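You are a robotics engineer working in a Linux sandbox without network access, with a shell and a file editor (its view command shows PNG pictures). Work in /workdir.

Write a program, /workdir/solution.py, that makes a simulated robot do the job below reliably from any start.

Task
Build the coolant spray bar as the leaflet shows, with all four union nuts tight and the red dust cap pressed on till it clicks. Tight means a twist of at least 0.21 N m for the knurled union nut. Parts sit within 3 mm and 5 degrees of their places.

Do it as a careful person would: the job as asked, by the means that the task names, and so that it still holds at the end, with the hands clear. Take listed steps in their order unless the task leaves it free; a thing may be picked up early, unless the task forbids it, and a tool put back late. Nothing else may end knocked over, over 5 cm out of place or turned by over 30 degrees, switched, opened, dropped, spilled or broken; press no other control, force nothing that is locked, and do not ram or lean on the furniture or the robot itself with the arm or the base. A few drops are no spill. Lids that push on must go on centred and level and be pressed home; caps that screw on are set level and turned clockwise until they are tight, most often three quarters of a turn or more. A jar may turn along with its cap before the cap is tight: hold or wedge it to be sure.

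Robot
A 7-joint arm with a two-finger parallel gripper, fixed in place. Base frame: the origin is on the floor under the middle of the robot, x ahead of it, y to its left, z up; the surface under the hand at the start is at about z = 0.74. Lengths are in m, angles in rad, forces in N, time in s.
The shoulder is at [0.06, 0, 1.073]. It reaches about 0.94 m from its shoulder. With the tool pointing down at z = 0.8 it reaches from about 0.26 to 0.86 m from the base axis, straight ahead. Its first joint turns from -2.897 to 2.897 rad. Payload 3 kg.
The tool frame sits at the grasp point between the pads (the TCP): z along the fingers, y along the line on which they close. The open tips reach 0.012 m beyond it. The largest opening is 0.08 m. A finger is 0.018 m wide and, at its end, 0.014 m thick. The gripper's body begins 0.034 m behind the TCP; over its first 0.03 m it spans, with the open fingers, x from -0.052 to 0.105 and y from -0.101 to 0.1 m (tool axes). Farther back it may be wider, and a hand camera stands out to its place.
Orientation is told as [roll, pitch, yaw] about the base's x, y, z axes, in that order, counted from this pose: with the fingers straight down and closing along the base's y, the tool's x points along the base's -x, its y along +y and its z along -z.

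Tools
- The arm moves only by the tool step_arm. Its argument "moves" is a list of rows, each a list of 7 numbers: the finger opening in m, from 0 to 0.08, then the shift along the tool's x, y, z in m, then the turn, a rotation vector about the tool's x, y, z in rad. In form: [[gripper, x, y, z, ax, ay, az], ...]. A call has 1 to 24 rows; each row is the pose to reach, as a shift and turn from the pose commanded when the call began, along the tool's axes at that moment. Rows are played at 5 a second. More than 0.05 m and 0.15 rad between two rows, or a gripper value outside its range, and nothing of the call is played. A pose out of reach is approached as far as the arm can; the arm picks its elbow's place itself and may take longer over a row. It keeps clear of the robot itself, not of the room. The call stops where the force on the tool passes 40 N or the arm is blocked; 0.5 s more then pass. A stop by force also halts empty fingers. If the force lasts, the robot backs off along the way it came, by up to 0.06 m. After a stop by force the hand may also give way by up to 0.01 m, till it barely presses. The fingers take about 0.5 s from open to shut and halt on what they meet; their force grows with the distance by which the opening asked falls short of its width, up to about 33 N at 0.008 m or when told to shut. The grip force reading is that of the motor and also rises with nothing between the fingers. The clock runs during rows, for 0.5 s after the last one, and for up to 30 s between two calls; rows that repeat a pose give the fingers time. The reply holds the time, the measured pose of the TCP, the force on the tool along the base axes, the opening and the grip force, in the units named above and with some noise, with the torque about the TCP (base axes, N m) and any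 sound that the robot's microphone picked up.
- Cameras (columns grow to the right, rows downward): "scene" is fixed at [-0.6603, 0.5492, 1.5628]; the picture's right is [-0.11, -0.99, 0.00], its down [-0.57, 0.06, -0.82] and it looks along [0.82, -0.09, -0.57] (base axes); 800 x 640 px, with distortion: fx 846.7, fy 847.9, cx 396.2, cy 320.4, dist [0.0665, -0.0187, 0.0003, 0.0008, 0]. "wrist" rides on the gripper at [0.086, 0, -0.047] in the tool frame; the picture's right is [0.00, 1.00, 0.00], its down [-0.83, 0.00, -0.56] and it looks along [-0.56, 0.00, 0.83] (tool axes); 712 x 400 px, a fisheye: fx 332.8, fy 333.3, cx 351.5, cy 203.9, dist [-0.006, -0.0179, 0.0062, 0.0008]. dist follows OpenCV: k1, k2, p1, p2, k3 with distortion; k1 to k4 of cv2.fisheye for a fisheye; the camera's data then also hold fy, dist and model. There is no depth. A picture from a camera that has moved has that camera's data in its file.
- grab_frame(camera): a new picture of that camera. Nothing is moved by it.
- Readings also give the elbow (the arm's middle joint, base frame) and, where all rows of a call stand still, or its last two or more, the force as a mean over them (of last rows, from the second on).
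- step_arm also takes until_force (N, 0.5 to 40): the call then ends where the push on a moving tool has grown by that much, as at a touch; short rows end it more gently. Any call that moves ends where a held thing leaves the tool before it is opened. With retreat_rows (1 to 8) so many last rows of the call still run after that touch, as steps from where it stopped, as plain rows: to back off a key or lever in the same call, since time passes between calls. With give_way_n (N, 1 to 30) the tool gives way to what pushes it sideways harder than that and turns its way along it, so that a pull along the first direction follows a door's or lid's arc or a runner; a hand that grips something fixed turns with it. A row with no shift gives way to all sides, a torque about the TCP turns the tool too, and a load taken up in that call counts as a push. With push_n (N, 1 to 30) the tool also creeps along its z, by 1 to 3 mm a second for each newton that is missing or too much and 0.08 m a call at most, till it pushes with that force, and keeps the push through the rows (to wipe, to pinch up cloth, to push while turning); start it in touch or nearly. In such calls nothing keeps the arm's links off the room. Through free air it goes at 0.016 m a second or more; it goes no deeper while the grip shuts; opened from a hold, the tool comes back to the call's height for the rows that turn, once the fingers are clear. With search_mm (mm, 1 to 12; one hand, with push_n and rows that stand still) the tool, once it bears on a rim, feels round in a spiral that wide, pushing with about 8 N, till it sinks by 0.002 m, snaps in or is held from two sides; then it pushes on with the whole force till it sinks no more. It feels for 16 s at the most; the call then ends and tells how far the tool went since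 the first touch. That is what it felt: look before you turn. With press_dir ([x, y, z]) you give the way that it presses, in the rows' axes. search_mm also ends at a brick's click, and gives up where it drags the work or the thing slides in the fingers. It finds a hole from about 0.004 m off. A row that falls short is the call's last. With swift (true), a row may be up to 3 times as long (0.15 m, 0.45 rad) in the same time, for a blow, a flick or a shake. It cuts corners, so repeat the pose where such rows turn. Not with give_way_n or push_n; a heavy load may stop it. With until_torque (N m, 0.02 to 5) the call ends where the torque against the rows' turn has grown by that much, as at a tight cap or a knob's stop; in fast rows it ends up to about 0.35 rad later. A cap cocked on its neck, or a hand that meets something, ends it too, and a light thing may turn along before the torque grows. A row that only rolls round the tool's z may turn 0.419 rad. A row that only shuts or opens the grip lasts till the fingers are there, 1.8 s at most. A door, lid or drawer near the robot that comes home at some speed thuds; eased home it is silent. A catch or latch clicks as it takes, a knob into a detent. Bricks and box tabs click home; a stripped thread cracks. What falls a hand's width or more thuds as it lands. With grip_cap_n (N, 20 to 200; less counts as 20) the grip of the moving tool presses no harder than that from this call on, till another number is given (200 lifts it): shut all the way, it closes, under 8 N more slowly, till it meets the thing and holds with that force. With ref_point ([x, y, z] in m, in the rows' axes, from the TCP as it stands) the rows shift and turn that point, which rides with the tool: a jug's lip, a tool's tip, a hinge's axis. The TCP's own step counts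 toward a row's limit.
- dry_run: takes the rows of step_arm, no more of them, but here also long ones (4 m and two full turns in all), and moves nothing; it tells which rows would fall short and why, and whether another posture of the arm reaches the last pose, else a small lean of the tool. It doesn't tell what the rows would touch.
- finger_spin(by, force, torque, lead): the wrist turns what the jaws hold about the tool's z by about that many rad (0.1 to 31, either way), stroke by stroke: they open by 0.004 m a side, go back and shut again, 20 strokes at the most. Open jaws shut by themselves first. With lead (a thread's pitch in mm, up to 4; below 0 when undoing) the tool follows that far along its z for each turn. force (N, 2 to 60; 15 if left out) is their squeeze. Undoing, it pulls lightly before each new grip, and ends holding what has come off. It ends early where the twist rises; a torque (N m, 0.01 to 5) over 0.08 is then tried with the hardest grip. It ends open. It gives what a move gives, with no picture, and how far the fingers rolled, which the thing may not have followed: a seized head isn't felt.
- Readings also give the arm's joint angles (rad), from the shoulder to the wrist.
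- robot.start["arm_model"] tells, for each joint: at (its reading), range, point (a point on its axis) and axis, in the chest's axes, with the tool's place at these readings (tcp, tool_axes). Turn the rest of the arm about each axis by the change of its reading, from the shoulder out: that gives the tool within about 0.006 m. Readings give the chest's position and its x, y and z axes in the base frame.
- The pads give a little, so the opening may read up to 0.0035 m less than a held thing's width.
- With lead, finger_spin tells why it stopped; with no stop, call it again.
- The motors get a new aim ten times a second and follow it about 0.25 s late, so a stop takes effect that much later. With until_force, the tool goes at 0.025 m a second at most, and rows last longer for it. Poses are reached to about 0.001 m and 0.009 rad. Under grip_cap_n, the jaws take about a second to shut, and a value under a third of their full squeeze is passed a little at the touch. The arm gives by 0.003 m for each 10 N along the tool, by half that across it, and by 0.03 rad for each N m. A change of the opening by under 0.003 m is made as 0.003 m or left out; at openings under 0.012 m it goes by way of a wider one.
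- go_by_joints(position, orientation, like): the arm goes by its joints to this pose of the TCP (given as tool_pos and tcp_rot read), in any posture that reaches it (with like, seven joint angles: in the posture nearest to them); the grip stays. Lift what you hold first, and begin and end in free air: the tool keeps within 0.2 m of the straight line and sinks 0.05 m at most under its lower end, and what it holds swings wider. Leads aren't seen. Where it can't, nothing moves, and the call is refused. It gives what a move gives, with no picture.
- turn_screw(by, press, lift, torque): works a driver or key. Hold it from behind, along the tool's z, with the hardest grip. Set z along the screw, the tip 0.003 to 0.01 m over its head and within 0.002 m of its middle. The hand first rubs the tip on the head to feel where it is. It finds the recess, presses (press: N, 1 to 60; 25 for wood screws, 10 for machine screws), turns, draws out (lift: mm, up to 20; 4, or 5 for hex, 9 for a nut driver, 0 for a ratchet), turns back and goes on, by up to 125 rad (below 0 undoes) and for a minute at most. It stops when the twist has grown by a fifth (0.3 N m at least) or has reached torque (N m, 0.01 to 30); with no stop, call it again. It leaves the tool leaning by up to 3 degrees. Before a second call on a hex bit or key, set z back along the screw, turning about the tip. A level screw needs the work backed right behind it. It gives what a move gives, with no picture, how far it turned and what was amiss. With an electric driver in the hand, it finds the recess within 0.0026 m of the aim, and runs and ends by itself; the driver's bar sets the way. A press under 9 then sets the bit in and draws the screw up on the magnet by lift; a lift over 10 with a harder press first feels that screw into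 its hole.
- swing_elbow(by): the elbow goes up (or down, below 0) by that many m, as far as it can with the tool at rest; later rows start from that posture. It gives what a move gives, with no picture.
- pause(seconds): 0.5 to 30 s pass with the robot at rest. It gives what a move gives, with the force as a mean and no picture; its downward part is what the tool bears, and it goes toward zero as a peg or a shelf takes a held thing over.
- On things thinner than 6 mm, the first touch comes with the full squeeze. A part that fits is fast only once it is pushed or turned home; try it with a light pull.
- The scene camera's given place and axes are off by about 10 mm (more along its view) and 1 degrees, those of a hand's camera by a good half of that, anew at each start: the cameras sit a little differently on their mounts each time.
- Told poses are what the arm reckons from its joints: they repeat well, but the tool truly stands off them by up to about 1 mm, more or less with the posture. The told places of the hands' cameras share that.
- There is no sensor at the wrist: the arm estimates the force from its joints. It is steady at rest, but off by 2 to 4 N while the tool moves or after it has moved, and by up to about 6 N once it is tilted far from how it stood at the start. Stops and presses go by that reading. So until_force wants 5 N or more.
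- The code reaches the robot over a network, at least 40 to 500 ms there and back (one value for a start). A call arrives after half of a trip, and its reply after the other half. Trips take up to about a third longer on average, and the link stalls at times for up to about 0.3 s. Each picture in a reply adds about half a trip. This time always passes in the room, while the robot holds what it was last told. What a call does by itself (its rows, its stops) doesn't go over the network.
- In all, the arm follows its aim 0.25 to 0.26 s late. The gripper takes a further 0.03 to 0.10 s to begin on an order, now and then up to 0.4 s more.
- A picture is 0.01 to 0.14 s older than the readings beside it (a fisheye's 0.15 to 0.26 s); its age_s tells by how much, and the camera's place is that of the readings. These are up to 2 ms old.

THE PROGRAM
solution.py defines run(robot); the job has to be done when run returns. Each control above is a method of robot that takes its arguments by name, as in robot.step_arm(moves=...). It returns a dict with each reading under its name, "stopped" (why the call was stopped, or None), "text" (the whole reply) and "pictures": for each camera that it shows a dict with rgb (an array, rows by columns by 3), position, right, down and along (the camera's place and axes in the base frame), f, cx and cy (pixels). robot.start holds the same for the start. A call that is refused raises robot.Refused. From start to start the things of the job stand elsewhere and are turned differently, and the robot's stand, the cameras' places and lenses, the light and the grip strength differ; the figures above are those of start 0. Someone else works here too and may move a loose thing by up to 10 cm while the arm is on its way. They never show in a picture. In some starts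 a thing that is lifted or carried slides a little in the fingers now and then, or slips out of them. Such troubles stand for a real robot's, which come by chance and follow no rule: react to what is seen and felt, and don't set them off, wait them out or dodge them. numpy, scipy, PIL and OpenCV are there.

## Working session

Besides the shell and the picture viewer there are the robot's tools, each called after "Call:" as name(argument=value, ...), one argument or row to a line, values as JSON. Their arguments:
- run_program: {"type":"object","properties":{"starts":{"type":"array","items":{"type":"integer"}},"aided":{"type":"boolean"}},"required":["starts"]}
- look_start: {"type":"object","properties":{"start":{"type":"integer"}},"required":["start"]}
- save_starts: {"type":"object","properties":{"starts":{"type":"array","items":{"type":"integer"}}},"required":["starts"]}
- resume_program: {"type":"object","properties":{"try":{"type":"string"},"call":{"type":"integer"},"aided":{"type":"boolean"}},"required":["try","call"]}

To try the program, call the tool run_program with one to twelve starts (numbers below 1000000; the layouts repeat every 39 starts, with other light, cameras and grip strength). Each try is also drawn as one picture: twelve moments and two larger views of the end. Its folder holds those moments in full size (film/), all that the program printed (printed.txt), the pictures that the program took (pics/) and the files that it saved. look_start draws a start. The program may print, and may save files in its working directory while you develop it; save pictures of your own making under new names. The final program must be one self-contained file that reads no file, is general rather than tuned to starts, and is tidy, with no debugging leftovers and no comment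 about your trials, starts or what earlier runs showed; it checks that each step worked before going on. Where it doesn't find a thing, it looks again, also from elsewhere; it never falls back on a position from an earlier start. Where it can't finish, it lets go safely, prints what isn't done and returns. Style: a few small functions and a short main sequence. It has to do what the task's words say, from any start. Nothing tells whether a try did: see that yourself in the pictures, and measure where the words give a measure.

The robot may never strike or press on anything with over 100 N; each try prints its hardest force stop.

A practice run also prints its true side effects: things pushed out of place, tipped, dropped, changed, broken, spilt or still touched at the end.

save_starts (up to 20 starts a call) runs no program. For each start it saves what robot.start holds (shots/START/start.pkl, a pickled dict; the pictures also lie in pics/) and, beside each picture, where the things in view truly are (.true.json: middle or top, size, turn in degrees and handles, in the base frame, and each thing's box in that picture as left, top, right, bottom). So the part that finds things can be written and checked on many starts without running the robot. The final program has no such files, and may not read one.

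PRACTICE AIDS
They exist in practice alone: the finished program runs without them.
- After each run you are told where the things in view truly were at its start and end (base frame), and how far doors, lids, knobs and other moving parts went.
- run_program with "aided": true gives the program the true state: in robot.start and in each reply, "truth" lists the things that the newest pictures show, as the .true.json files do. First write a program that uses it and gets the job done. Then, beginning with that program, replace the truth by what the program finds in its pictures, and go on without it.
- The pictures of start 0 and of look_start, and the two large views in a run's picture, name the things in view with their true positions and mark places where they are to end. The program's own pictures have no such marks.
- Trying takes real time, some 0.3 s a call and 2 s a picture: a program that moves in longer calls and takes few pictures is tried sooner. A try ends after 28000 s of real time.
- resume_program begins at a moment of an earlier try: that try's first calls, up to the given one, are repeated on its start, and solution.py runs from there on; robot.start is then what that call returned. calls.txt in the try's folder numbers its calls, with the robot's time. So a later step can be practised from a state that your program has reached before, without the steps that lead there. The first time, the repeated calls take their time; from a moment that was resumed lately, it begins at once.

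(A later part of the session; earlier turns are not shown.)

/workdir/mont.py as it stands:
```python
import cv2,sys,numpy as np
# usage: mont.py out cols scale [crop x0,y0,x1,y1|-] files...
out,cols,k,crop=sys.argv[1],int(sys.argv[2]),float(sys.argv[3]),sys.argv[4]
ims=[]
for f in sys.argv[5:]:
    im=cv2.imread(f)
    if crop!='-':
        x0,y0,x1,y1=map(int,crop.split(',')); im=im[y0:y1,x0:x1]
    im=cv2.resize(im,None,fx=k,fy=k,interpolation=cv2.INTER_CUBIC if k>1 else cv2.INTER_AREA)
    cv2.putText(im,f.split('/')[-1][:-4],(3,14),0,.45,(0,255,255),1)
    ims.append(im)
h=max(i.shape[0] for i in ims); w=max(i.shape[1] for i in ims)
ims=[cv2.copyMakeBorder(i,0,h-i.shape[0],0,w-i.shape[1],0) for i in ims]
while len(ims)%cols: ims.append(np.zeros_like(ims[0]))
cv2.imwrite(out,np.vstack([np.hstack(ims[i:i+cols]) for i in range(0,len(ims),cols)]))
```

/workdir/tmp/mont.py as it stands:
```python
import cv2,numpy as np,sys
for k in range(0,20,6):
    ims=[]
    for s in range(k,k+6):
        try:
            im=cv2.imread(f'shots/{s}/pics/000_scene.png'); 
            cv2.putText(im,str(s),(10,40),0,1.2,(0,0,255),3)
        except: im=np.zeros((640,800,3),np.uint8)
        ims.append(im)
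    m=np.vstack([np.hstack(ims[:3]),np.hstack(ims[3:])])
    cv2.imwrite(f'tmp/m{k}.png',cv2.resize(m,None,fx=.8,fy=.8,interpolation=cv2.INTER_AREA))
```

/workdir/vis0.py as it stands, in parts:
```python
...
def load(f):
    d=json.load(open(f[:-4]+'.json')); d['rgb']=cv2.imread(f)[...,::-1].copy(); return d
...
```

```bash
cd /workdir; cat src/d_big.py dev.py lib0.py kin0.py tmp/t1.py
```

```text
# ---------------------------------------------------------------- the bar, the boards and the leaflet

CELL = 0.004
MAP_CORNER = np.array([-0.2, -0.9])
MAP_SHAPE = (350, 500)


def top_view(views, colour, height):
    """A map of the share of views that show the colour, and of where any view reaches."""
    places = MAP_CORNER + CELL * grid(*map(np.arange, MAP_SHAPE))
    places = np.c_[places, np.full(len(places), BENCH + height)].reshape(*MAP_SHAPE, 3)
    shown, seen = 0, 0
    for view in views:
        pixels = view.project(places)
        weight = sample(view.clear, pixels) / np.square(places - view.pose[0]).sum(2) ** 2
        shown, seen = shown + weight * sample(view.colour[colour], pixels), seen + weight
    return np.float32(shown / (seen + 1e-6)), seen > 0


def find_rectangles(inside, outside, size, count):
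    """The best places (x, y, yaw) for rectangles that are filled with one map and ringed by the other."""
    half = int((np.hypot(*size[:2]) / 2 + 0.02) / CELL)
    offsets = CELL * grid(*[np.arange(-half, half + 1)] * 2)
    yaws, scores = np.radians(np.arange(0, 180, 3)), []
    for yaw in yaws:
        beyond = (abs(offsets @ about(2, yaw)[:2, :2]) - size[:2] / 2).max(1).reshape(2 * half + 1, -1)
        masks = beyond < 0, (beyond > 0) & (beyond < 0.02)
        scores.append(sum(cv2.filter2D(image, -1, np.float32(mask / mask.sum()))
                          for image, mask in zip((inside, outside), masks)))
    best, turns, found = np.max(scores, 0), np.argmax(scores, 0), []
    for _ in range(count):
        cell = np.unravel_index(best.argmax(), MAP_SHAPE)
        found.append([*(MAP_CORNER + CELL * np.array(cell)), yaws[turns[cell]]])
        cv2.circle(best, (int(cell[1]), int(cell[0])), int(max(0.05, 0.8 * size[1]) / CELL), 0, -1)
    return found


def fit_flat(views, outline, guess, reaches=(12, 8, 5, 3, 2, 2)):
    """Fits a thing that rests on the bench; gives its (x, y, yaw) and how well it fits (0 to 1)."""
    place = align(views, outline, lambda x: flat_pose(*x), guess, [0.01, 0.01, 0.1], reaches)
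    hits = edge_hits(views, outline, flat_pose(*place))
    return place, hits.sum() / (len(hits) + 20)


def find_bar(views, outline):
    green, seen = top_view(views, "green", 0.02)
    guesses = find_rectangles(seen - green, green, PLATE_SIZE, 3)
    fits = [fit_flat(views, outline, np.add(guess, [0, 0, half_turn]))
            for guess in guesses for half_turn in (0, np.pi)]
    return max(fits, key=lambda fit: fit[1])


def find_boards(views):
    dark, green = (top_view(views, colour, BOARD_SIZE[2])[0] for colour in ("dark", "green"))
    fits = [fit_flat(views, board_outline, guess) for guess in find_rectangles(dark, green, BOARD_SIZE, 4)]
    return sorted(fits, key=lambda fit: -fit[1])[:2]


def find_leaflet(views):
    pale, green = (top_view(views, colour, 0.0)[0] for colour in ("pale", "green"))
    strip = np.array([LEAFLET_SIZE[0], 0.03])
    fits = []
    for x, y, yaw in find_rectangles(pale, green, strip, 5):
        yaw += np.pi * (about(2, yaw)[:2, 1] @ [x, y] < 0)
        foot = to_world(flat_pose(x, y, yaw), np.array([0, -strip[1] / 2, 0]))
        fits.append(fit_flat(views, leaflet_outline, [*foot[:2], yaw], (20, 12, 8, 5, 3, 2)))
    return max(fits, key=lambda fit: fit[1])

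import json,pickle,glob,os,sys,time
import numpy as np, cv2
np.set_printoptions(precision=4,suppress=True,linewidth=200)
for _f in sorted(glob.glob('/workdir/src/[a-h]_*.py')): exec(compile(open(_f).read(),_f,'exec'))
def loadpic(f):
    d=json.load(open(f[:-4]+'.json')); d['rgb']=cv2.imread(f)[...,::-1].copy(); return d
def toolof(pic):
    A=np.array([pic['right'],pic['down'],pic['along']]).T
    s=unit(SIGHT); C=np.array([[0,1,0],np.cross(s,[0,1,0]),s]).T
    R=Rotation.from_matrix(A@C.T).as_matrix(); return np.array(pic['position'])-R@CAMERA,R
def loadview(f,mount=np.zeros(6),opening=.08):
    p=loadpic(f); return View(p,toolof(p),opening,mount)
def draw(v,items,k=1,box=None):
    im=np.clip(v.image,0,255).astype(np.uint8); o=np.zeros(2)
    if box is not None:
        x,y,h=map(int,box); im=cv2.getRectSubPix(im,(2*h+1,2*h+1),(x,y)); o=np.array([x-h,y-h])
    im=cv2.resize(im,None,fx=k,fy=k,interpolation=cv2.INTER_CUBIC)
    for outline,pose,*col in items:
        P=outline(to_local(pose,v.pose[0]))[0]
        for q in v.project(to_world(pose,P)):
            if abs(q).max()<2000: cv2.circle(im,tuple(np.int32(((q-o+.5)*k-.5)*16)),12,col[0] if col else (255,0,255),-1,16,4)
    return im
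def tile(ims,cols,out='/workdir/tmp/c.png'):
    h=max(i.shape[0] for i in ims); w=max(i.shape[1] for i in ims)
    ims=[cv2.copyMakeBorder(i,0,h-i.shape[0],0,w-i.shape[1],0) for i in ims]
    while len(ims)%cols: ims.append(np.zeros_like(ims[0]))
    cv2.imwrite(out,np.vstack([np.hstack(ims[i:i+cols]) for i in range(0,len(ims),cols)])[...,::-1])
def label(im,t): cv2.putText(im,t,(3,14),0,.45,(255,255,0),1); return im
import numpy as np, cv2, pickle
from scipy.spatial.transform import Rotation as Rot
R0=np.diag([-1.,1,-1])
def rot_of(r): return Rot.from_euler('xyz',r['tcp_rot']).as_matrix()@R0
def rpy(R): return Rot.from_matrix(R@R0).as_euler('xyz').tolist()
def down(yaw,pitch=0.): return Rot.from_euler('xyz',[0,pitch,yaw]).as_matrix()@R0
class Arm:
    def __init__(s,robot):
        s.r=robot; s.last=robot.start; s.g=0.08; s.sync()
    def sync(s):
        s.p=np.array(s.last['tool_pos']); s.R=rot_of(s.last)
    def move(s,p=None,R=None,g=None,step=0.045,astep=0.14,hold=0,**kw):
        p=s.p if p is None else np.array(p,float); R=s.R if R is None else R
        g=s.g if g is None else g
        while True:
            d=s.R.T@(p-s.p); w=Rot.from_matrix(s.R.T@R).as_rotvec()
            n=max(1,int(np.ceil(max(np.linalg.norm(d)/step,np.linalg.norm(w)/astep))))
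            m=min(n,24-hold)
            rows=[[g,*(d*i/n),*(w*i/n)] for i in range(1,m+1)]
            if m==n: rows+=[rows[-1]]*hold
            s.last=s.r.step_arm(moves=[[float(x) for x in r] for r in rows],**kw); s.g=g
            if s.last['stopped']:
                s.sync(); return s.last
            s.p=s.p+s.R@d*m/n; s.R=s.R@Rot.from_rotvec(w*m/n).as_matrix()
            if m==n: return s.last
    def joints(s,p,R,**kw):
        s.last=s.r.go_by_joints(position=[float(x) for x in p],orientation=rpy(R),**kw); s.p=np.array(p,float); s.R=R
        return s.last
    def pic(s,cam='wrist'):
        return s.r.grab_frame(camera=cam)
def brief(r): 
    extra=[l[:70] for l in r['text'].split('\n') if not l.startswith(('time_s','tool_pos','tcp_rot','contact_f','wrist_t','grip_','joint','elbow','chest'))]
    return f"{r['tool_pos']} F{r['contact_force']} w{r['grip_width']} {extra}"
LOG=open('log.txt','w')
def log(*x): print(*x,file=LOG,flush=True)
np.set_printoptions(precision=2,suppress=True,linewidth=200)
class Kin:
    def __init__(s,start):
        m=start['arm_model']; s.at=np.array(m['at']); s.lo,s.hi=np.array(m['range']).T
        chest=np.array([float(x) for x in start['text'].split('chest position: [')[1].split(']')[0].split(',')])
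        s.pt=np.array(m['point'])+chest; s.ax=np.array(m['axis']); s.ax/=np.linalg.norm(s.ax,axis=1,keepdims=True)
        s.tcp=np.array(m['tcp'])+chest; s.R=np.array(m['tool_axes']).T
    def fk(s,q):
        n=len(q); R=np.tile(np.eye(3),(n,1,1)); t=np.zeros((n,3)); P=[];A=[]
        for i in range(7):
            P.append(R@s.pt[i]+t); A.append(R@s.ax[i])
            R=R@Rot.from_rotvec(s.ax[i]*(q[:,i]-s.at[i])[:,None]).as_matrix(); t=P[-1]-R@s.pt[i]
        return R@s.tcp+t,R@s.R,np.stack(P,1),np.stack(A,1)
    def ik(s,p,R,yaw):
        n=len(p); b=np.arctan2(p[:,1],p[:,0]-s.pt[0,0])
        ref=np.tile([0,.6,0,1.7,0,.8,0],(n,1)); ref[:,0]=b; ref[:,6]=np.clip(b-yaw,s.lo[6],s.hi[6]); q=ref.copy()
        W=np.array([1,.1,1,.1,.15,.15,.05])
        for it in range(60):
            x,S,P,A=s.fk(q)
            e=np.c_[p-x,.3*Rot.from_matrix(R@S.transpose(0,2,1)).as_rotvec()]
            J=np.concatenate([np.cross(A,x[:,None]-P),.3*A],2).transpose(0,2,1)
            z=(ref-q)*W*(.3 if it<45 else 0)
            dq=z+(J.transpose(0,2,1)@np.linalg.solve(J@J.transpose(0,2,1)+3e-4*np.eye(6),e[...,None]-J@z[...,None]))[...,0]
            q=np.clip(q+dq/np.maximum(1,abs(dq).max(1,keepdims=True)/.4),s.lo+.1,s.hi-.1)
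        return q,np.linalg.norm(e,axis=1)
import sys; sys.path.insert(0,'.')
from dev import *
ims=[]
for s in range(39):
    t0=time.time()
    v=loadview(f'shots/{s}/pics/000_wrist.png'); T=json.load(open(f'shots/{s}/pics/000_scene.true.json'))['things'][0]
    b,q=find_bar([v],bar_outline); B=find_boards([v]); l,ql=find_leaflet([v])
    print(s,'bar',((b[:2]-T['centre'][:2])*1000).round(),round((np.degrees(b[2])-T['yaw']+180)%360-180),'%.2f'%q,'boards',[round(float(x[1]),2) for x in B],'leaf',l[:2].round(2),np.degrees(l[2]).round(),'%.2f'%ql,'%.1fs'%(time.time()-t0))
    im=draw(v,[(bar_outline,flat_pose(*b)),(leaflet_outline,flat_pose(*l),(255,0,0))]+[(board_outline,flat_pose(*x[0]),(255,255,0)) for x in B]); im[v.clear==0]//=2
    ims.append(label(im,str(s)))
tile(ims[7:16],3)
```

```bash
cd /workdir; ls runs/004_start30/pics | head -60; ls runs/; python3 - <<'E'
import json
T=json.load(open('shots/30/pics/000_scene.true.json'))
print(T.keys())
for t in T['things']: print(t)
E
```

```text
000_scene.json
000_scene.png
000_wrist.json
000_wrist.png
002_wrist.json
002_wrist.png
004_wrist.json
004_wrist.png
007_wrist.json
007_wrist.png
009_wrist.json
009_wrist.png
011_wrist.json
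011_wrist.png
016_wrist.json
016_wrist.png
021_wrist.json
021_wrist.png
026_wrist.json
026_wrist.png
030_wrist.json
030_wrist.png
035_wrist.json
035_wrist.png
040_wrist.json
040_wrist.png
045_wrist.json
045_wrist.png
050_wrist.json
050_wrist.png
054_wrist.json
054_wrist.png
059_wrist.json
059_wrist.png
064_wrist.json
064_wrist.png
069_wrist.json
069_wrist.png
074_wrist.json
074_wrist.png
078_wrist.json
078_wrist.png
002_start1
004_start30
005_start15
005_start27
006_start27
007_start27
008_start27
009_start27
010_start27
dict_keys(['time_s', 'things'])
{'name': 'spray bar body', 'centre': [0.501, 0.396, 0.766], 'size': [0.244, 0.072, 0.052], 'yaw': -170.0, 'tilt': 0, 'foot_top_z': [0.74, 0.792], 'box': [303, 191, 427, 334]}
{'name': 'white check valve', 'centre': [0.366, 0.443, 0.751], 'size': [0.018, 0.018, 0.022], 'yaw': 30.0, 'tilt': 0, 'foot_top_z': [0.74, 0.762], 'box': [348, 332, 363, 350]}
{'name': 'steel hose tail', 'centre': [0.279, 0.633, 0.776], 'size': [0.018, 0.018, 0.043], 'yaw': 130.0, 'tilt': 0, 'foot_top_z': [0.754, 0.797], 'box': [207, 419, 226, 446]}
{'name': 'blue strainer', 'centre': [0.185, 0.504, 0.751], 'size': [0.018, 0.018, 0.022], 'yaw': 101.0, 'tilt': 0, 'foot_top_z': [0.74, 0.762], 'box': [339, 470, 356, 490]}
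{'name': 'brass spray jet', 'centre': [0.102, 0.573, 0.752], 'size': [0.018, 0.018, 0.024], 'yaw': 140.0, 'tilt': 0, 'foot_top_z': [0.74, 0.764], 'box': [297, 564, 315, 584]}
{'name': 'blue strainer', 'centre': [0.229, 0.44, 0.751], 'size': [0.018, 0.018, 0.022], 'yaw': -103.0, 'tilt': 0, 'foot_top_z': [0.74, 0.762], 'box': [382, 422, 397, 441]}
{'name': 'brass spray jet', 'centre': [0.364, 0.548, 0.767], 'size': [0.018, 0.018, 0.024], 'yaw': -84.0, 'tilt': 0, 'foot_top_z': [0.754, 0.779], 'box': [267, 350, 282, 367]}
{'name': 'blue strainer', 'centre': [0.223, 0.576, 0.756], 'size': [0.018, 0.018, 0.022], 'yaw': -67.0, 'tilt': 0, 'foot_top_z': [0.745, 0.767], 'box': [267, 457, 284, 475]}
{'name': 'brass spray jet', 'centre': [0.39, 0.484, 0.752], 'size': [0.018, 0.018, 0.024], 'yaw': 2.0, 'tilt': 0, 'foot_top_z': [0.74, 0.764], 'box': [313, 328, 327, 344]}
{'name': 'knurled union nut', 'centre': [0.572, 0.283, 0.755], 'size': [0.03, 0.03, 0.023], 'yaw': 23.0, 'tilt': 90, 'foot_top_z': [0.735, 0.775], 'box': [411, 191, 434, 214]}
{'name': 'knurled union nut', 'centre': [0.753, 0.196, 0.769], 'size': [0.03, 0.03, 0.023], 'yaw': -79.0, 'tilt': 0, 'foot_top_z': [0.758, 0.781], 'box': [428, 98, 446, 120]}
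{'name': 'knurled union nut', 'centre': [0.72, 0.291, 0.769], 'size': [0.03, 0.03, 0.023], 'yaw': -98.0, 'tilt': 0, 'foot_top_z': [0.758, 0.781], 'box': [377, 126, 382, 144]}
{'name': 'knurled union nut', 'centre': [0.728, 0.119, 0.769], 'size': [0.03, 0.03, 0.023], 'yaw': 113.0, 'tilt': 0, 'foot_top_z': [0.758, 0.781], 'box': [478, 97, 497, 120]}
{'name': 'red dust cap', 'centre': [0.782, 0.083, 0.767], 'size': [0.017, 0.017, 0.018], 'yaw': -171.0, 'tilt': 0, 'foot_top_z': [0.758, 0.776], 'box': [489, 77, 500, 93]}
{'name': 'black parts board', 'centre': [0.276, 0.587, 0.749], 'size': [0.26, 0.2, 0.018], 'yaw': -45.0, 'tilt': 0, 'foot_top_z': [0.74, 0.758], 'box': [116, 320, 386, 577]}
{'name': 'spray bar leaflet', 'centre': [0.655, 0.63, 0.873], 'size': [0.42, 0.193, 0.265], 'yaw': -37.0, 'tilt': 0, 'foot_top_z': [0.74, 1.005], 'box': [-15, -9, 297, 355]}
```

View /workdir/start0/pics/000_scene.png

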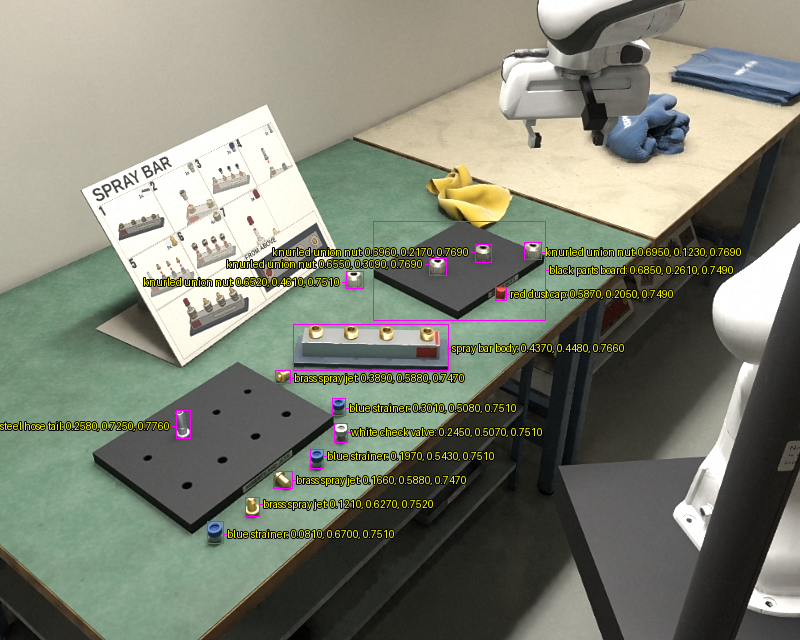

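```bash
cd /workdir; python3 mont.py tmp/c.png 3 1 - runs/004_start30/pics/0{02,04,07,09,11,16}_wrist.png; python3 - <<'E'
import json,glob
for s in range(39):
    T=json.load(open(f'shots/{s}/pics/000_scene.true.json'))['things']
    print(s,[(t['size'],t['centre'][:2]) for t in T if 'board' in t['name']], sorted(set(t['name'] for t in T)-{'spray bar body','white check valve','steel hose tail','blue strainer','brass spray jet','knurled union nut','red dust cap','black parts board','spray bar leaflet'}))
E
```

```text
0 [([0.26, 0.2, 0.018], [0.685, 0.261])] []
1 [] []
2 [([0.26, 0.2, 0.018], [0.711, 0.193])] []
3 [([0.26, 0.2, 0.018], [0.753, 0.265])] []
4 [([0.26, 0.2, 0.018], [0.148, 0.643])] []
5 [] []
6 [([0.26, 0.2, 0.018], [0.66, 0.25]), ([0.26, 0.2, 0.018], [0.66, -0.32])] []
7 [([0.26, 0.2, 0.018], [0.753, 0.176]), ([0.26, 0.2, 0.018], [0.325, 0.537])] []
8 [] []
9 [] []
10 [([0.26, 0.2, 0.018], [0.802, 0.139])] []
11 [] []
12 [([0.26, 0.2, 0.018], [0.396, 0.679])] []
13 [] []
14 [] []
15 [([0.26, 0.2, 0.018], [0.29, 0.573])] []
16 [] []
17 [([0.26, 0.2, 0.018], [0.688, 0.113])] []
18 [] []
19 [([0.26, 0.2, 0.018], [0.56, 0.55])] []
20 [([0.26, 0.2, 0.018], [0.396, 0.608])] []
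21 [] []
22 [] []
23 [([0.26, 0.2, 0.018], [0.773, 0.217])] []
24 [] []
25 [([0.26, 0.2, 0.018], [0.43, 0.654])] []
26 [] []
27 [([0.26, 0.2, 0.018], [0.687, 0.117])] []
28 [] []
29 [] []
30 [([0.26, 0.2, 0.018], [0.276, 0.587])] []
31 [([0.26, 0.2, 0.018], [0.396, 0.537])] []
32 [([0.26, 0.2, 0.018], [0.669, 0.169])] []
33 [([0.26, 0.2, 0.018], [0.613, 0.209])] []
34 [([0.26, 0.2, 0.018], [0.723, 0.19])] []
35 [] []
36 [([0.26, 0.2, 0.018], [0.699, 0.163])] []
37 [([0.26, 0.2, 0.018], [0.361, 0.573])] []
38 [([0.26, 0.2, 0.018], [0.255, 0.608])] []
```

View /workdir/tmp/c.png

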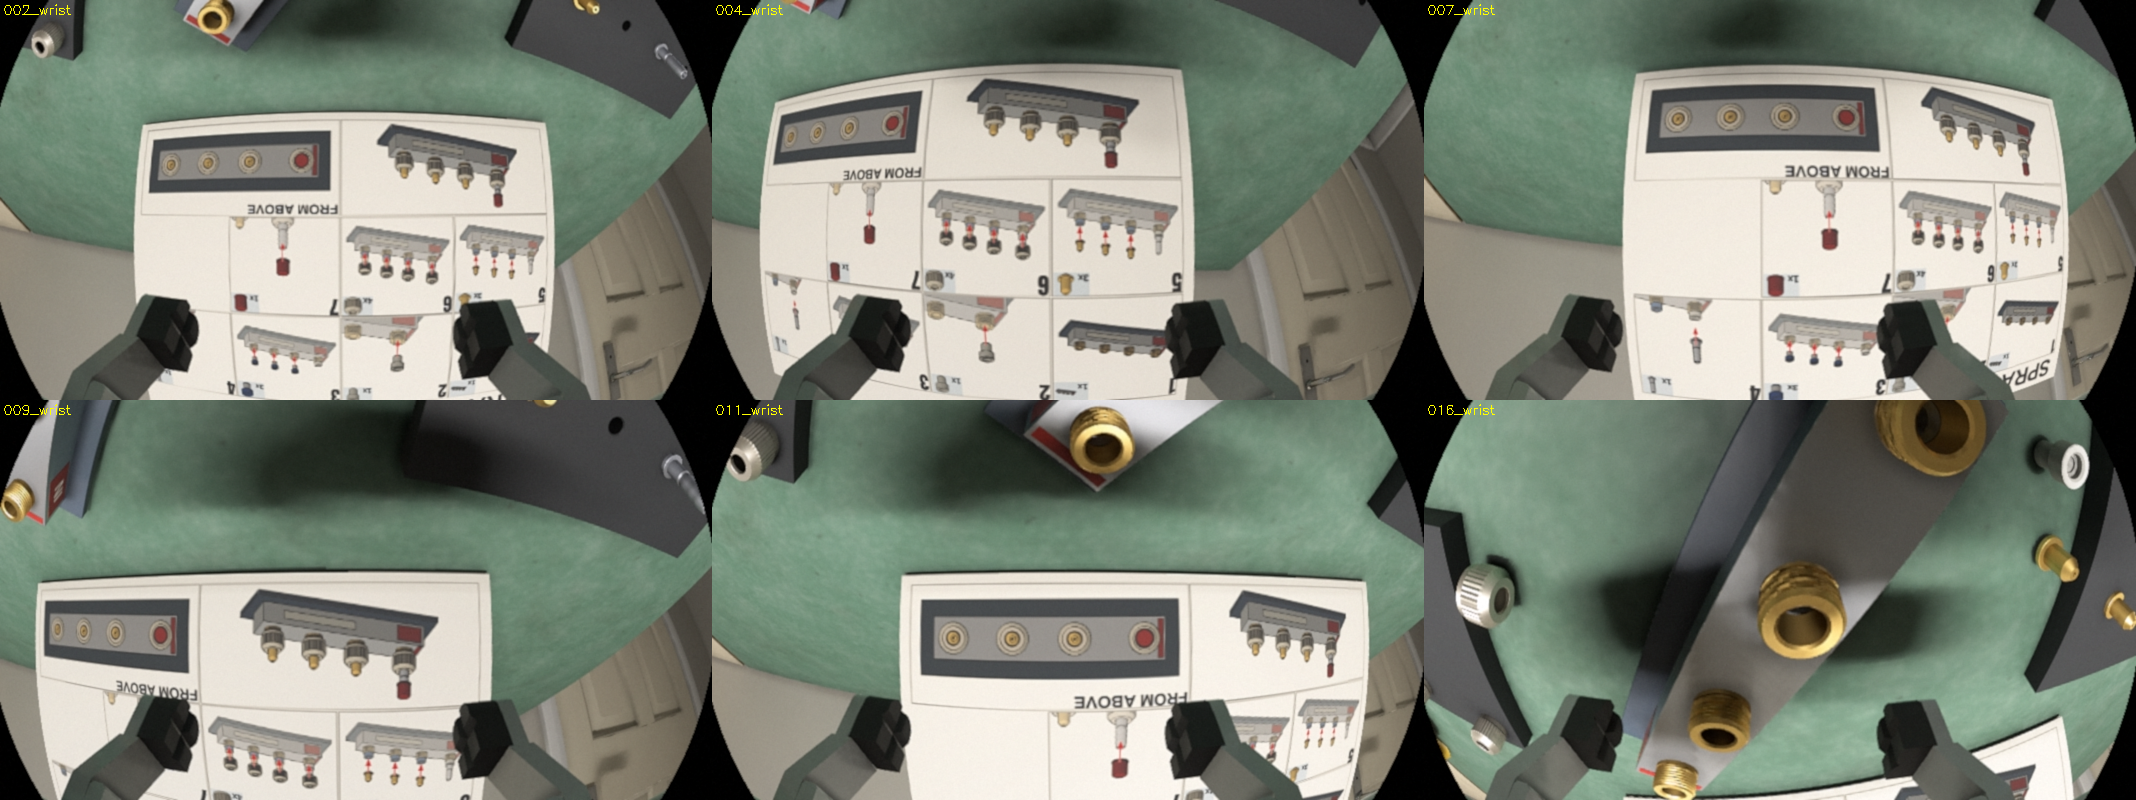

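```bash
cd /workdir; python3 mont.py tmp/c.png 4 1.5 190,40,520,340 runs/004_start30/pics/0{21,26,30,35,40,45,50,54,59,64,69,74,78}_wrist.png; ls runs/006_start27/pics | wc -l; ls runs/006_start27 runs/004_start30 runs/005_start27
```

```text
82
runs/004_start30:
calls.txt
film
film.png
pics
printed.txt
solution.py

runs/005_start27:
calls.txt
film
film.png
log.pkl
pics
printed.txt
solution.py

runs/006_start27:
calls.txt
film
film.png
log.txt
pics
printed.txt
solution.py
```

View /workdir/tmp/c.png

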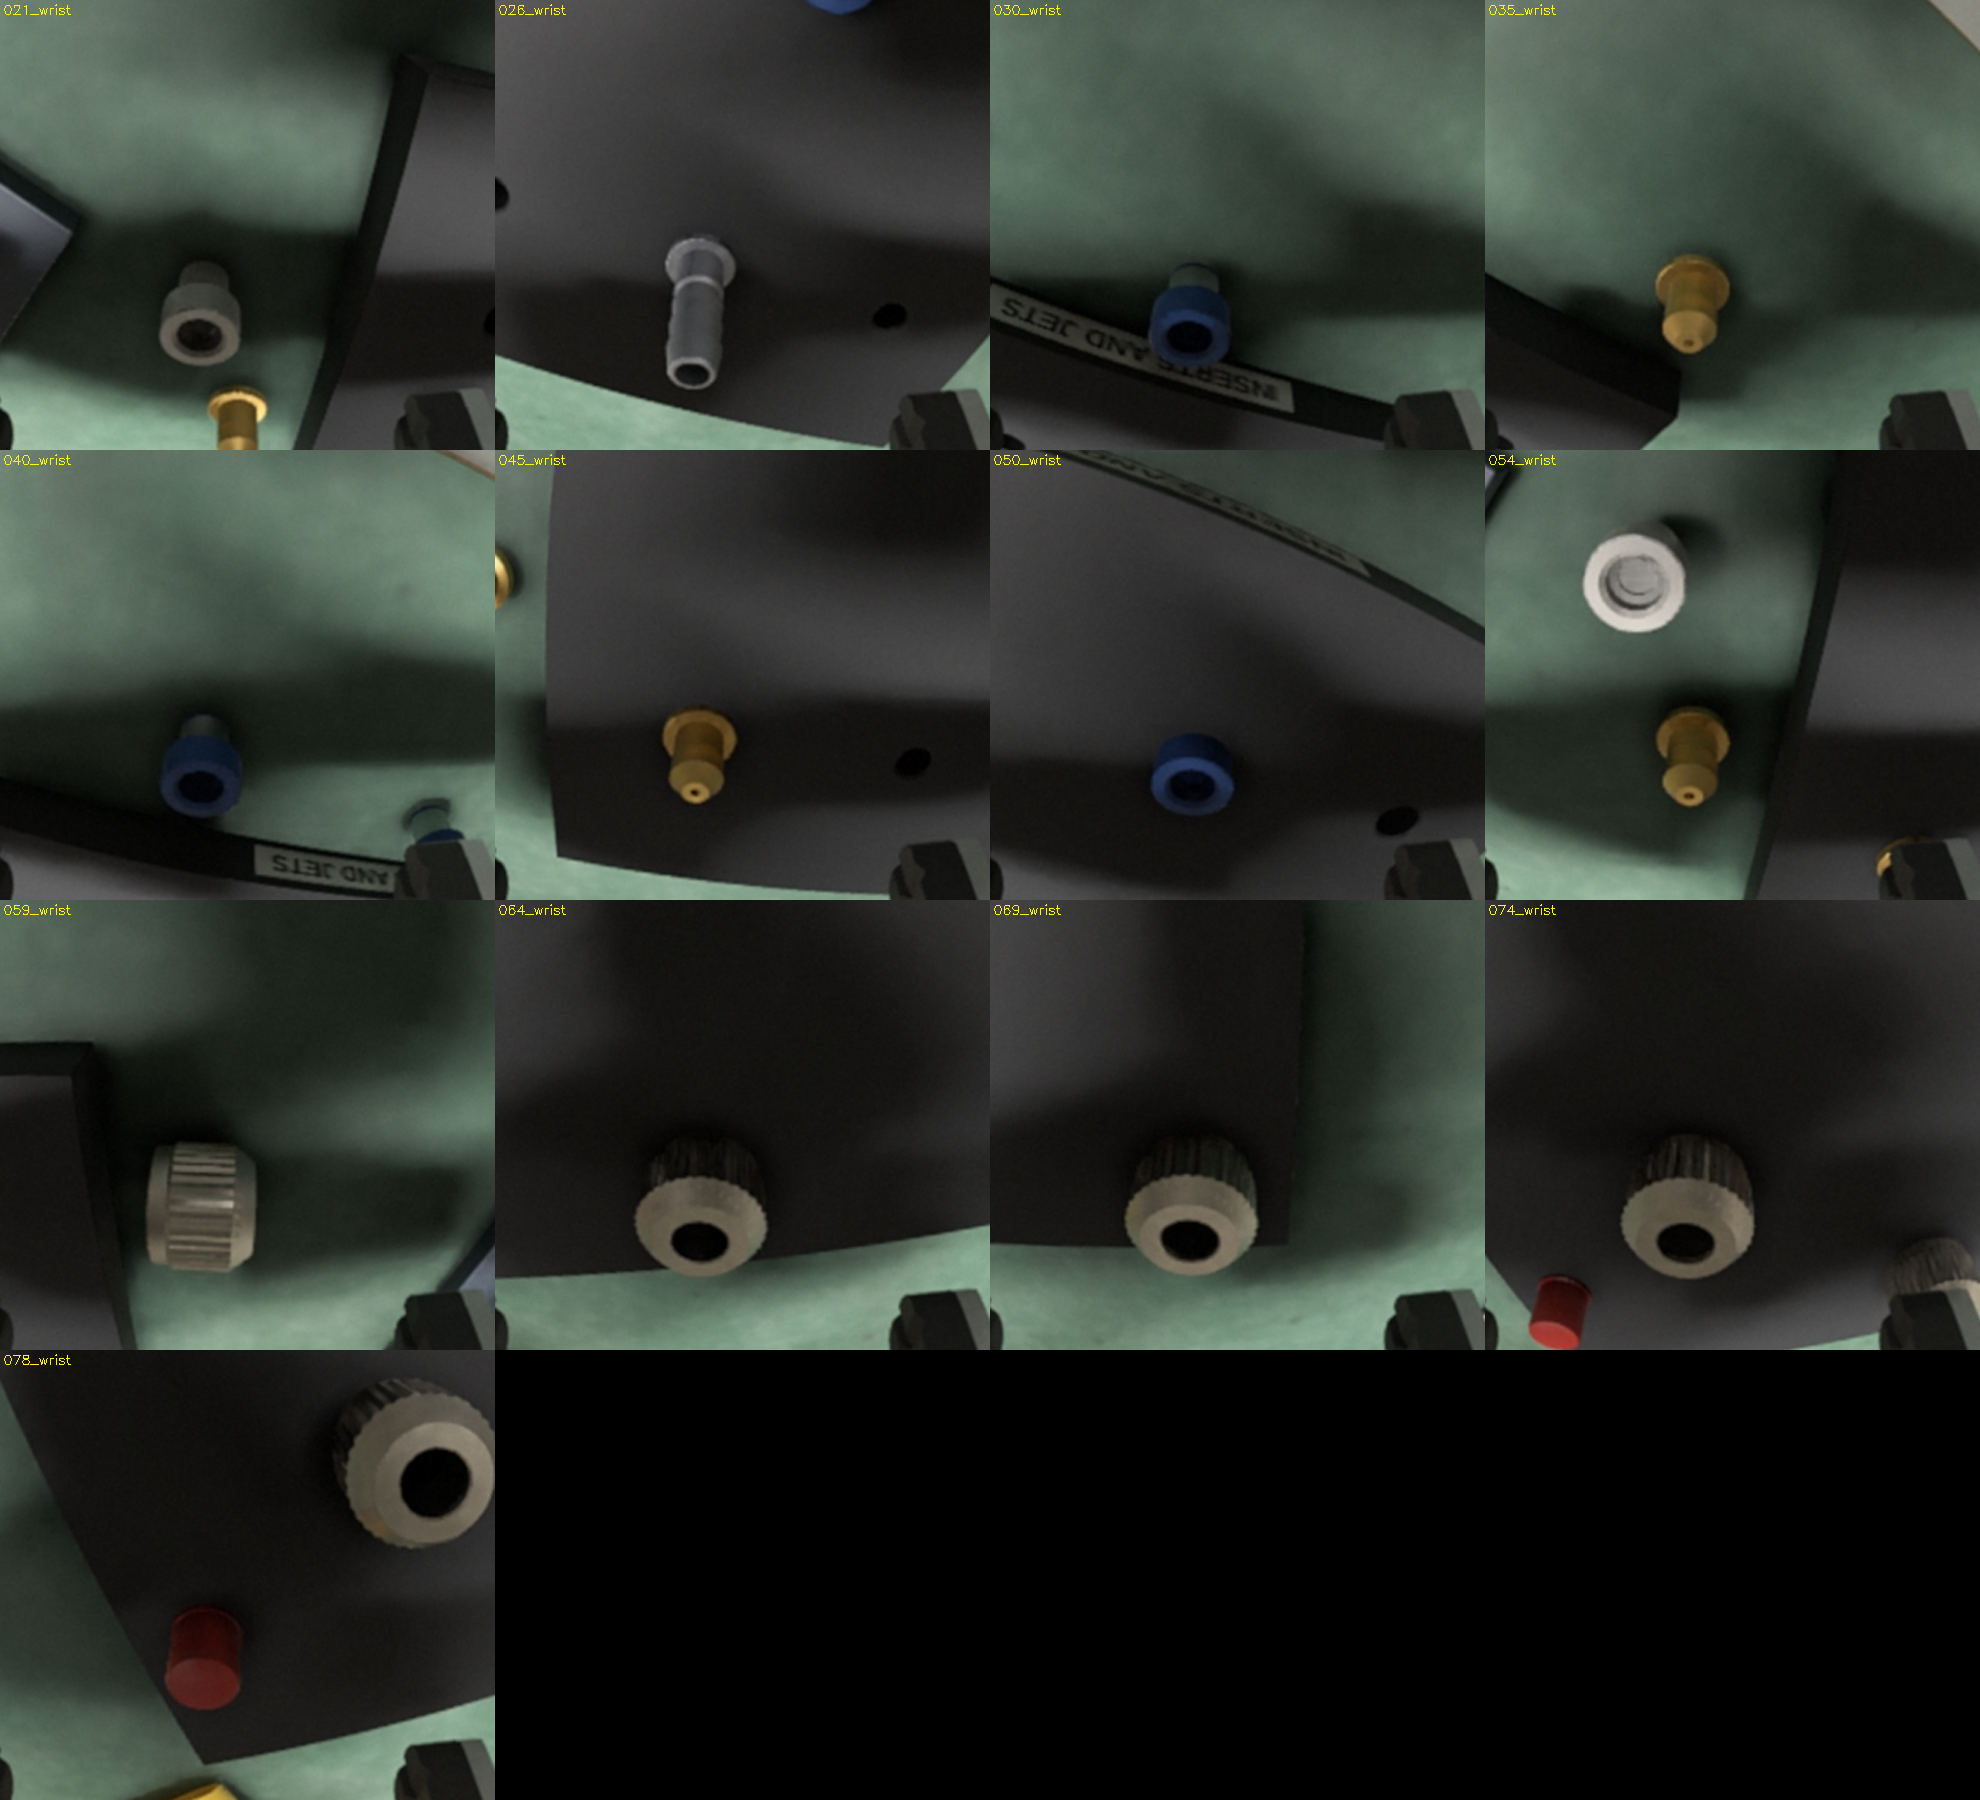

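```bash
cd /workdir; python3 - <<'E'
import pickle,numpy as np
for s in (0,7,20):
    S=pickle.load(open(f'shots/{s}/start.pkl','rb'))
    print({k:v for k,v in S.items() if k not in('pictures','text','arm_model')})
    m=S['arm_model']; 
    if s==0:
        for k,v in m.items(): print(k,v)
    p=S['pictures']['wrist']; print({k:v for k,v in p.items() if k!='rgb'})
E
cat runs/006_start27/calls.txt | head -5; cat runs/006_start27/pics/*wrist.json | head -c 900
```

```text
{'stopped': None, 'time_s': 0.0, 'tool_pos': [0.4578, 0.1658, 1.0926], 'tcp_rot': [0.002, -0.001, -0.002], 'contact_force': [0.0, 0.0, 0.0], 'wrist_torque': [0.0, 0.0, 0.0], 'grip_width': 0.0799, 'grip_force': 0.0, 'joint angles': [0.38, -0.372, 0.014, 2.407, 0.007, 1.105, 0.391], 'elbow': [0.0251, -0.0128, 1.3971], 'chest position': [0.0001, -0.0, 1.0729], 'chest axes': [[1.0, 0.0, 0.0], [0.0, 1.0, 0.0], [0.0, 0.0, 1.0]]}
at [0.37961, -0.37123, 0.01344, 2.40629, 0.00681, 1.10444, 0.39148]
range [[-2.86234, 2.86234], [-1.72788, 1.72788], [-2.86234, 2.86234], [0.10472, 3.03687], [-2.86234, 2.86234], [-0.57596, 3.12414], [-3.64774, 2.07694]]
point [[0.06, 0.0, 0.0], [0.06, 0.0, 0.0], [-0.0465, -0.0425, 0.2945], [0.0245, -0.013, 0.3244], [0.3761, 0.1319, 0.2263], [0.3761, 0.1319, 0.2263], [0.4577, 0.1655, 0.1195]]
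axis [[0.0, 0.0, 1.0], [-0.3706, 0.9288, 0.0], [-0.337, -0.1345, 0.9319], [-0.3822, 0.9241, -0.0049], [0.8271, 0.3398, -0.4477], [-0.3794, 0.9252, 0.0013], [0.0015, 0.002, -1.0]]
slides [False, False, False, False, False, False, False]
tcp [0.4578, 0.1657, 0.0195]
tool_axes [[-1.0, 0.0024, -0.0015], [0.0024, 1.0, 0.002], [0.0015, 0.002, -1.0]]
{'position': array([0.3719, 0.1652, 1.1395]), 'right': array([0.0019, 1.    , 0.0012]), 'down': array([ 0.8264, -0.0022,  0.563 ]), 'along': array([ 5.630e-01, -1.000e-04, -8.264e-01]), 'f': 332.8, 'cx': 351.5, 'cy': 203.9, 'fy': 333.3, 'dist': array([-0.006 , -0.0179,  0.0062,  0.0008]), 'model': 'fisheye', 'age_s': 0.215}
{'stopped': None, 'time_s': 0.0, 'tool_pos': [0.4848, 0.234, 1.0125], 'tcp_rot': [0.0, 0.0, 0.0], 'contact_force': [0.0, 0.0, 0.0], 'wrist_torque': [0.0, 0.0, 0.0], 'grip_width': 0.0802, 'grip_force': 0.1, 'joint angles': [0.501, -0.113, 0.002, 2.363, 0.0, 0.892, 0.503], 'elbow': [0.0998, 0.022, 1.3959], 'chest position': [0.0001, -0.0002, 1.0729], 'chest axes': [[1.0, 0.0, 0.0], [0.0, 1.0, 0.0], [0.0, 0.0, 1.0]]}
{'position': array([0.3986, 0.2345, 1.0599]), 'right': array([-1.1e-03,  1.0e+00, -3.0e-04]), 'down': array([0.8261, 0.0011, 0.5635]), 'along': array([ 5.635e-01,  4.000e-04, -8.261e-01]), 'f': 332.8, 'cx': 351.5, 'cy': 203.9, 'fy': 333.3, 'dist': array([-0.006 , -0.0179,  0.0062,  0.0008]), 'model': 'fisheye', 'age_s': 0.164}
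{'stopped': None, 'time_s': 0.0, 'tool_pos': [0.2671, 0.4717, 0.9927], 'tcp_rot': [0.0, 0.0, -0.002], 'contact_force': [0.0, 0.0, 0.0], 'wrist_torque': [0.0, 0.0, 0.0], 'grip_width': 0.08, 'grip_force': 0.0, 'joint angles': [1.148, 0.002, 0.009, 2.283, 0.0, 0.857, 1.159], 'elbow': [0.0931, 0.0761, 1.389], 'chest position': [0.0002, -0.0001, 1.0729], 'chest axes': [[1.0, 0.0, 0.0], [0.0, 1.0, 0.0], [0.0, 0.0, 1.0]]}
{'position': array([0.1806, 0.4713, 1.0399]), 'right': array([9.e-04, 1.e+00, 1.e-04]), 'down': array([ 8.269e-01, -8.000e-04,  5.623e-01]), 'along': array([ 5.623e-01, -5.000e-04, -8.269e-01]), 'f': 332.8, 'cx': 351.5, 'cy': 203.9, 'fy': 333.3, 'dist': array([-0.006 , -0.0179,  0.0062,  0.0008]), 'model': 'fisheye', 'age_s': 0.2}
1 1.4 s step_arm
2 4.2 s step_arm
3 5.5 s step_arm
4 6.5 s step_arm
5 7.7 s step_arm
{"position": [0.3059, -0.0675, 1.076], "right": [0.0015, 1.0, 0.0007], "down": [0.8271, -0.0016, 0.5621], "along": [0.5621, -0.0003, -0.8271], "f": 332.8, "cx": 351.5, "cy": 203.9, "fy": 333.3, "dist": [-0.006, -0.0179, 0.0062, 0.0008], "model": "fisheye", "age_s": 0.215}{"position": [0.5811, 0.2961, 0.8706], "right": [-0.9815, -0.1919, 0.0016], "down": [-0.1578, 0.8121, 0.5618], "along": [-0.1091, 0.5511, -0.8272], "f": 332.8, "cx": 351.5, "cy": 203.9, "fy": 333.3, "dist": [-0.006, -0.0179, 0.0062, 0.0008], "model": "fisheye", "age_s": 0.214}{"position": [0.581, 0.2967, 0.8569], "right": [-0.9813, -0.1922, 0.0008], "down": [-0.1586, 0.8121, 0.5616], "along": [-0.1086, 0.551, -0.8274], "f": 332.8, "cx": 351.5, "cy": 203.9, "fy": 333.3, "dist": [-0.006, -0.0179, 0.0062, 0.0008], "model": "fisheye", "age_s": 0.195}{"position": [0.5806, 0.2951, 0.9274], "right": [-0.9814, -0.1922, 0.0007], 
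```

```bash
cd /workdir; python3 - <<'E'
import pickle,json,numpy as np
for s in range(39):
    S=pickle.load(open(f'shots/{s}/start.pkl','rb')); T=json.load(open(f'shots/{s}/pics/000_scene.true.json'))['things']
    b=lambda p:np.degrees(np.arctan2(p[1],p[0]-.06)); r=lambda p:np.hypot(p[1],p[0]-.06)
    P=[t['centre'] for t in T if t['size'][0]<.05]
    p=S['tool_pos']; bb=b(T[0]['centre'])
    print(s,len(P),'start b%.0f r%.2f z%.2f'%(b(p),r(p),p[2]),'bar b%.0f r%.2f'%(bb,r(T[0]['centre'])),'parts db %.0f..%.0f r %.2f..%.2f'%(min(map(b,P))-bb,max(map(b,P))-bb,min(map(r,P)),max(map(r,P))),end=' | ' if s%2==0 else '\n')
E
```

```text
0 13 start b23 r0.43 z1.09 bar b50 r0.59 parts db -39..38 r 0.54..0.75 | 1 13 start b-6 r0.39 z1.09 bar b35 r0.59 parts db -32..46 r 0.45..0.78
2 13 start b10 r0.41 z1.00 bar b40 r0.67 parts db -33..39 r 0.56..0.79 | 3 13 start b25 r0.43 z1.01 bar b45 r0.70 parts db -36..34 r 0.63..0.87
4 13 start b92 r0.46 z1.08 bar b57 r0.55 parts db -45..39 r 0.42..0.67 | 5 13 start b14 r0.35 z1.05 bar b41 r0.69 parts db -33..35 r 0.55..0.86
6 13 start b-4 r0.44 z1.06 bar b-5 r0.66 parts db -33..39 r 0.49..0.77 | 7 13 start b29 r0.48 z1.01 bar b36 r0.56 parts db -32..45 r 0.44..0.79
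8 13 start b28 r0.48 z1.05 bar b41 r0.70 parts db -37..29 r 0.54..0.88 | 9 13 start b-2 r0.45 z1.02 bar b43 r0.74 parts db -28..26 r 0.60..0.82
10 13 start b8 r0.45 z1.00 bar b33 r0.65 parts db -35..38 r 0.54..0.83 | 11 13 start b36 r0.44 z1.01 bar b40 r0.70 parts db -30..36 r 0.61..0.88
12 13 start b62 r0.49 z1.03 bar b40 r0.68 parts db -29..38 r 0.58..0.86 | 13 13 start b44 r0.45 z1.01 bar b49 r0.76 parts db -29..29 r 0.62..0.88
14 13 start b17 r0.35 z1.10 bar b37 r0.71 parts db -33..39 r 0.55..0.82 | 15 13 start b61 r0.45 z1.00 bar b43 r0.56 parts db -38..41 r 0.49..0.69
16 13 start b39 r0.41 z1.10 bar b41 r0.69 parts db -35..36 r 0.61..0.82 | 17 13 start b8 r0.44 z1.04 bar b42 r0.54 parts db -42..42 r 0.47..0.69
18 13 start b79 r0.37 z1.07 bar b44 r0.63 parts db -33..39 r 0.51..0.76 | 19 13 start b47 r0.51 z1.03 bar b28 r0.54 parts db -44..34 r 0.36..0.83
20 13 start b66 r0.52 z0.99 bar b33 r0.64 parts db -25..34 r 0.55..0.82 | 21 13 start b21 r0.35 z1.09 bar b32 r0.71 parts db -28..39 r 0.54..0.85
22 13 start b-2 r0.38 z1.06 bar b39 r0.62 parts db -34..28 r 0.50..0.79 | 23 13 start b17 r0.46 z1.02 bar b44 r0.77 parts db -38..32 r 0.61..0.82
24 13 start b-41 r0.41 z1.06 bar b-7 r0.73 parts db -31..36 r 0.57..0.82 | 25 13 start b43 r0.51 z1.07 bar b39 r0.70 parts db -32..34 r 0.59..0.88
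26 13 start b44 r0.43 z1.04 bar b50 r0.68 parts db -34..29 r 0.61..0.85 | 27 13 start b-12 r0.34 z1.03 bar b41 r0.55 parts db -40..37 r 0.44..0.73
28 13 start b80 r0.38 z1.09 bar b68 r0.61 parts db -46..29 r 0.44..0.80 | 29 13 start b4 r0.39 z1.09 bar b36 r0.61 parts db -31..43 r 0.50..0.83
30 13 start b52 r0.52 z1.07 bar b42 r0.59 parts db -35..44 r 0.47..0.73 | 31 13 start b48 r0.44 z1.07 bar b30 r0.60 parts db -27..43 r 0.48..0.81
32 13 start b25 r0.46 z1.06 bar b39 r0.53 parts db -36..45 r 0.45..0.75 | 33 13 start b30 r0.43 z1.08 bar b48 r0.58 parts db -36..43 r 0.48..0.71
34 13 start b-7 r0.44 z1.05 bar b39 r0.64 parts db -35..39 r 0.50..0.81 | 35 13 start b16 r0.35 z1.10 bar b33 r0.63 parts db -30..39 r 0.49..0.81
36 13 start b14 r0.44 z1.01 bar b41 r0.64 parts db -40..41 r 0.51..0.76 | 37 13 start b45 r0.44 z1.02 bar b36 r0.61 parts db -33..44 r 0.48..0.83
38 13 start b64 r0.50 z1.00 bar b49 r0.57 parts db -45..35 r 0.47..0.71 | 
```

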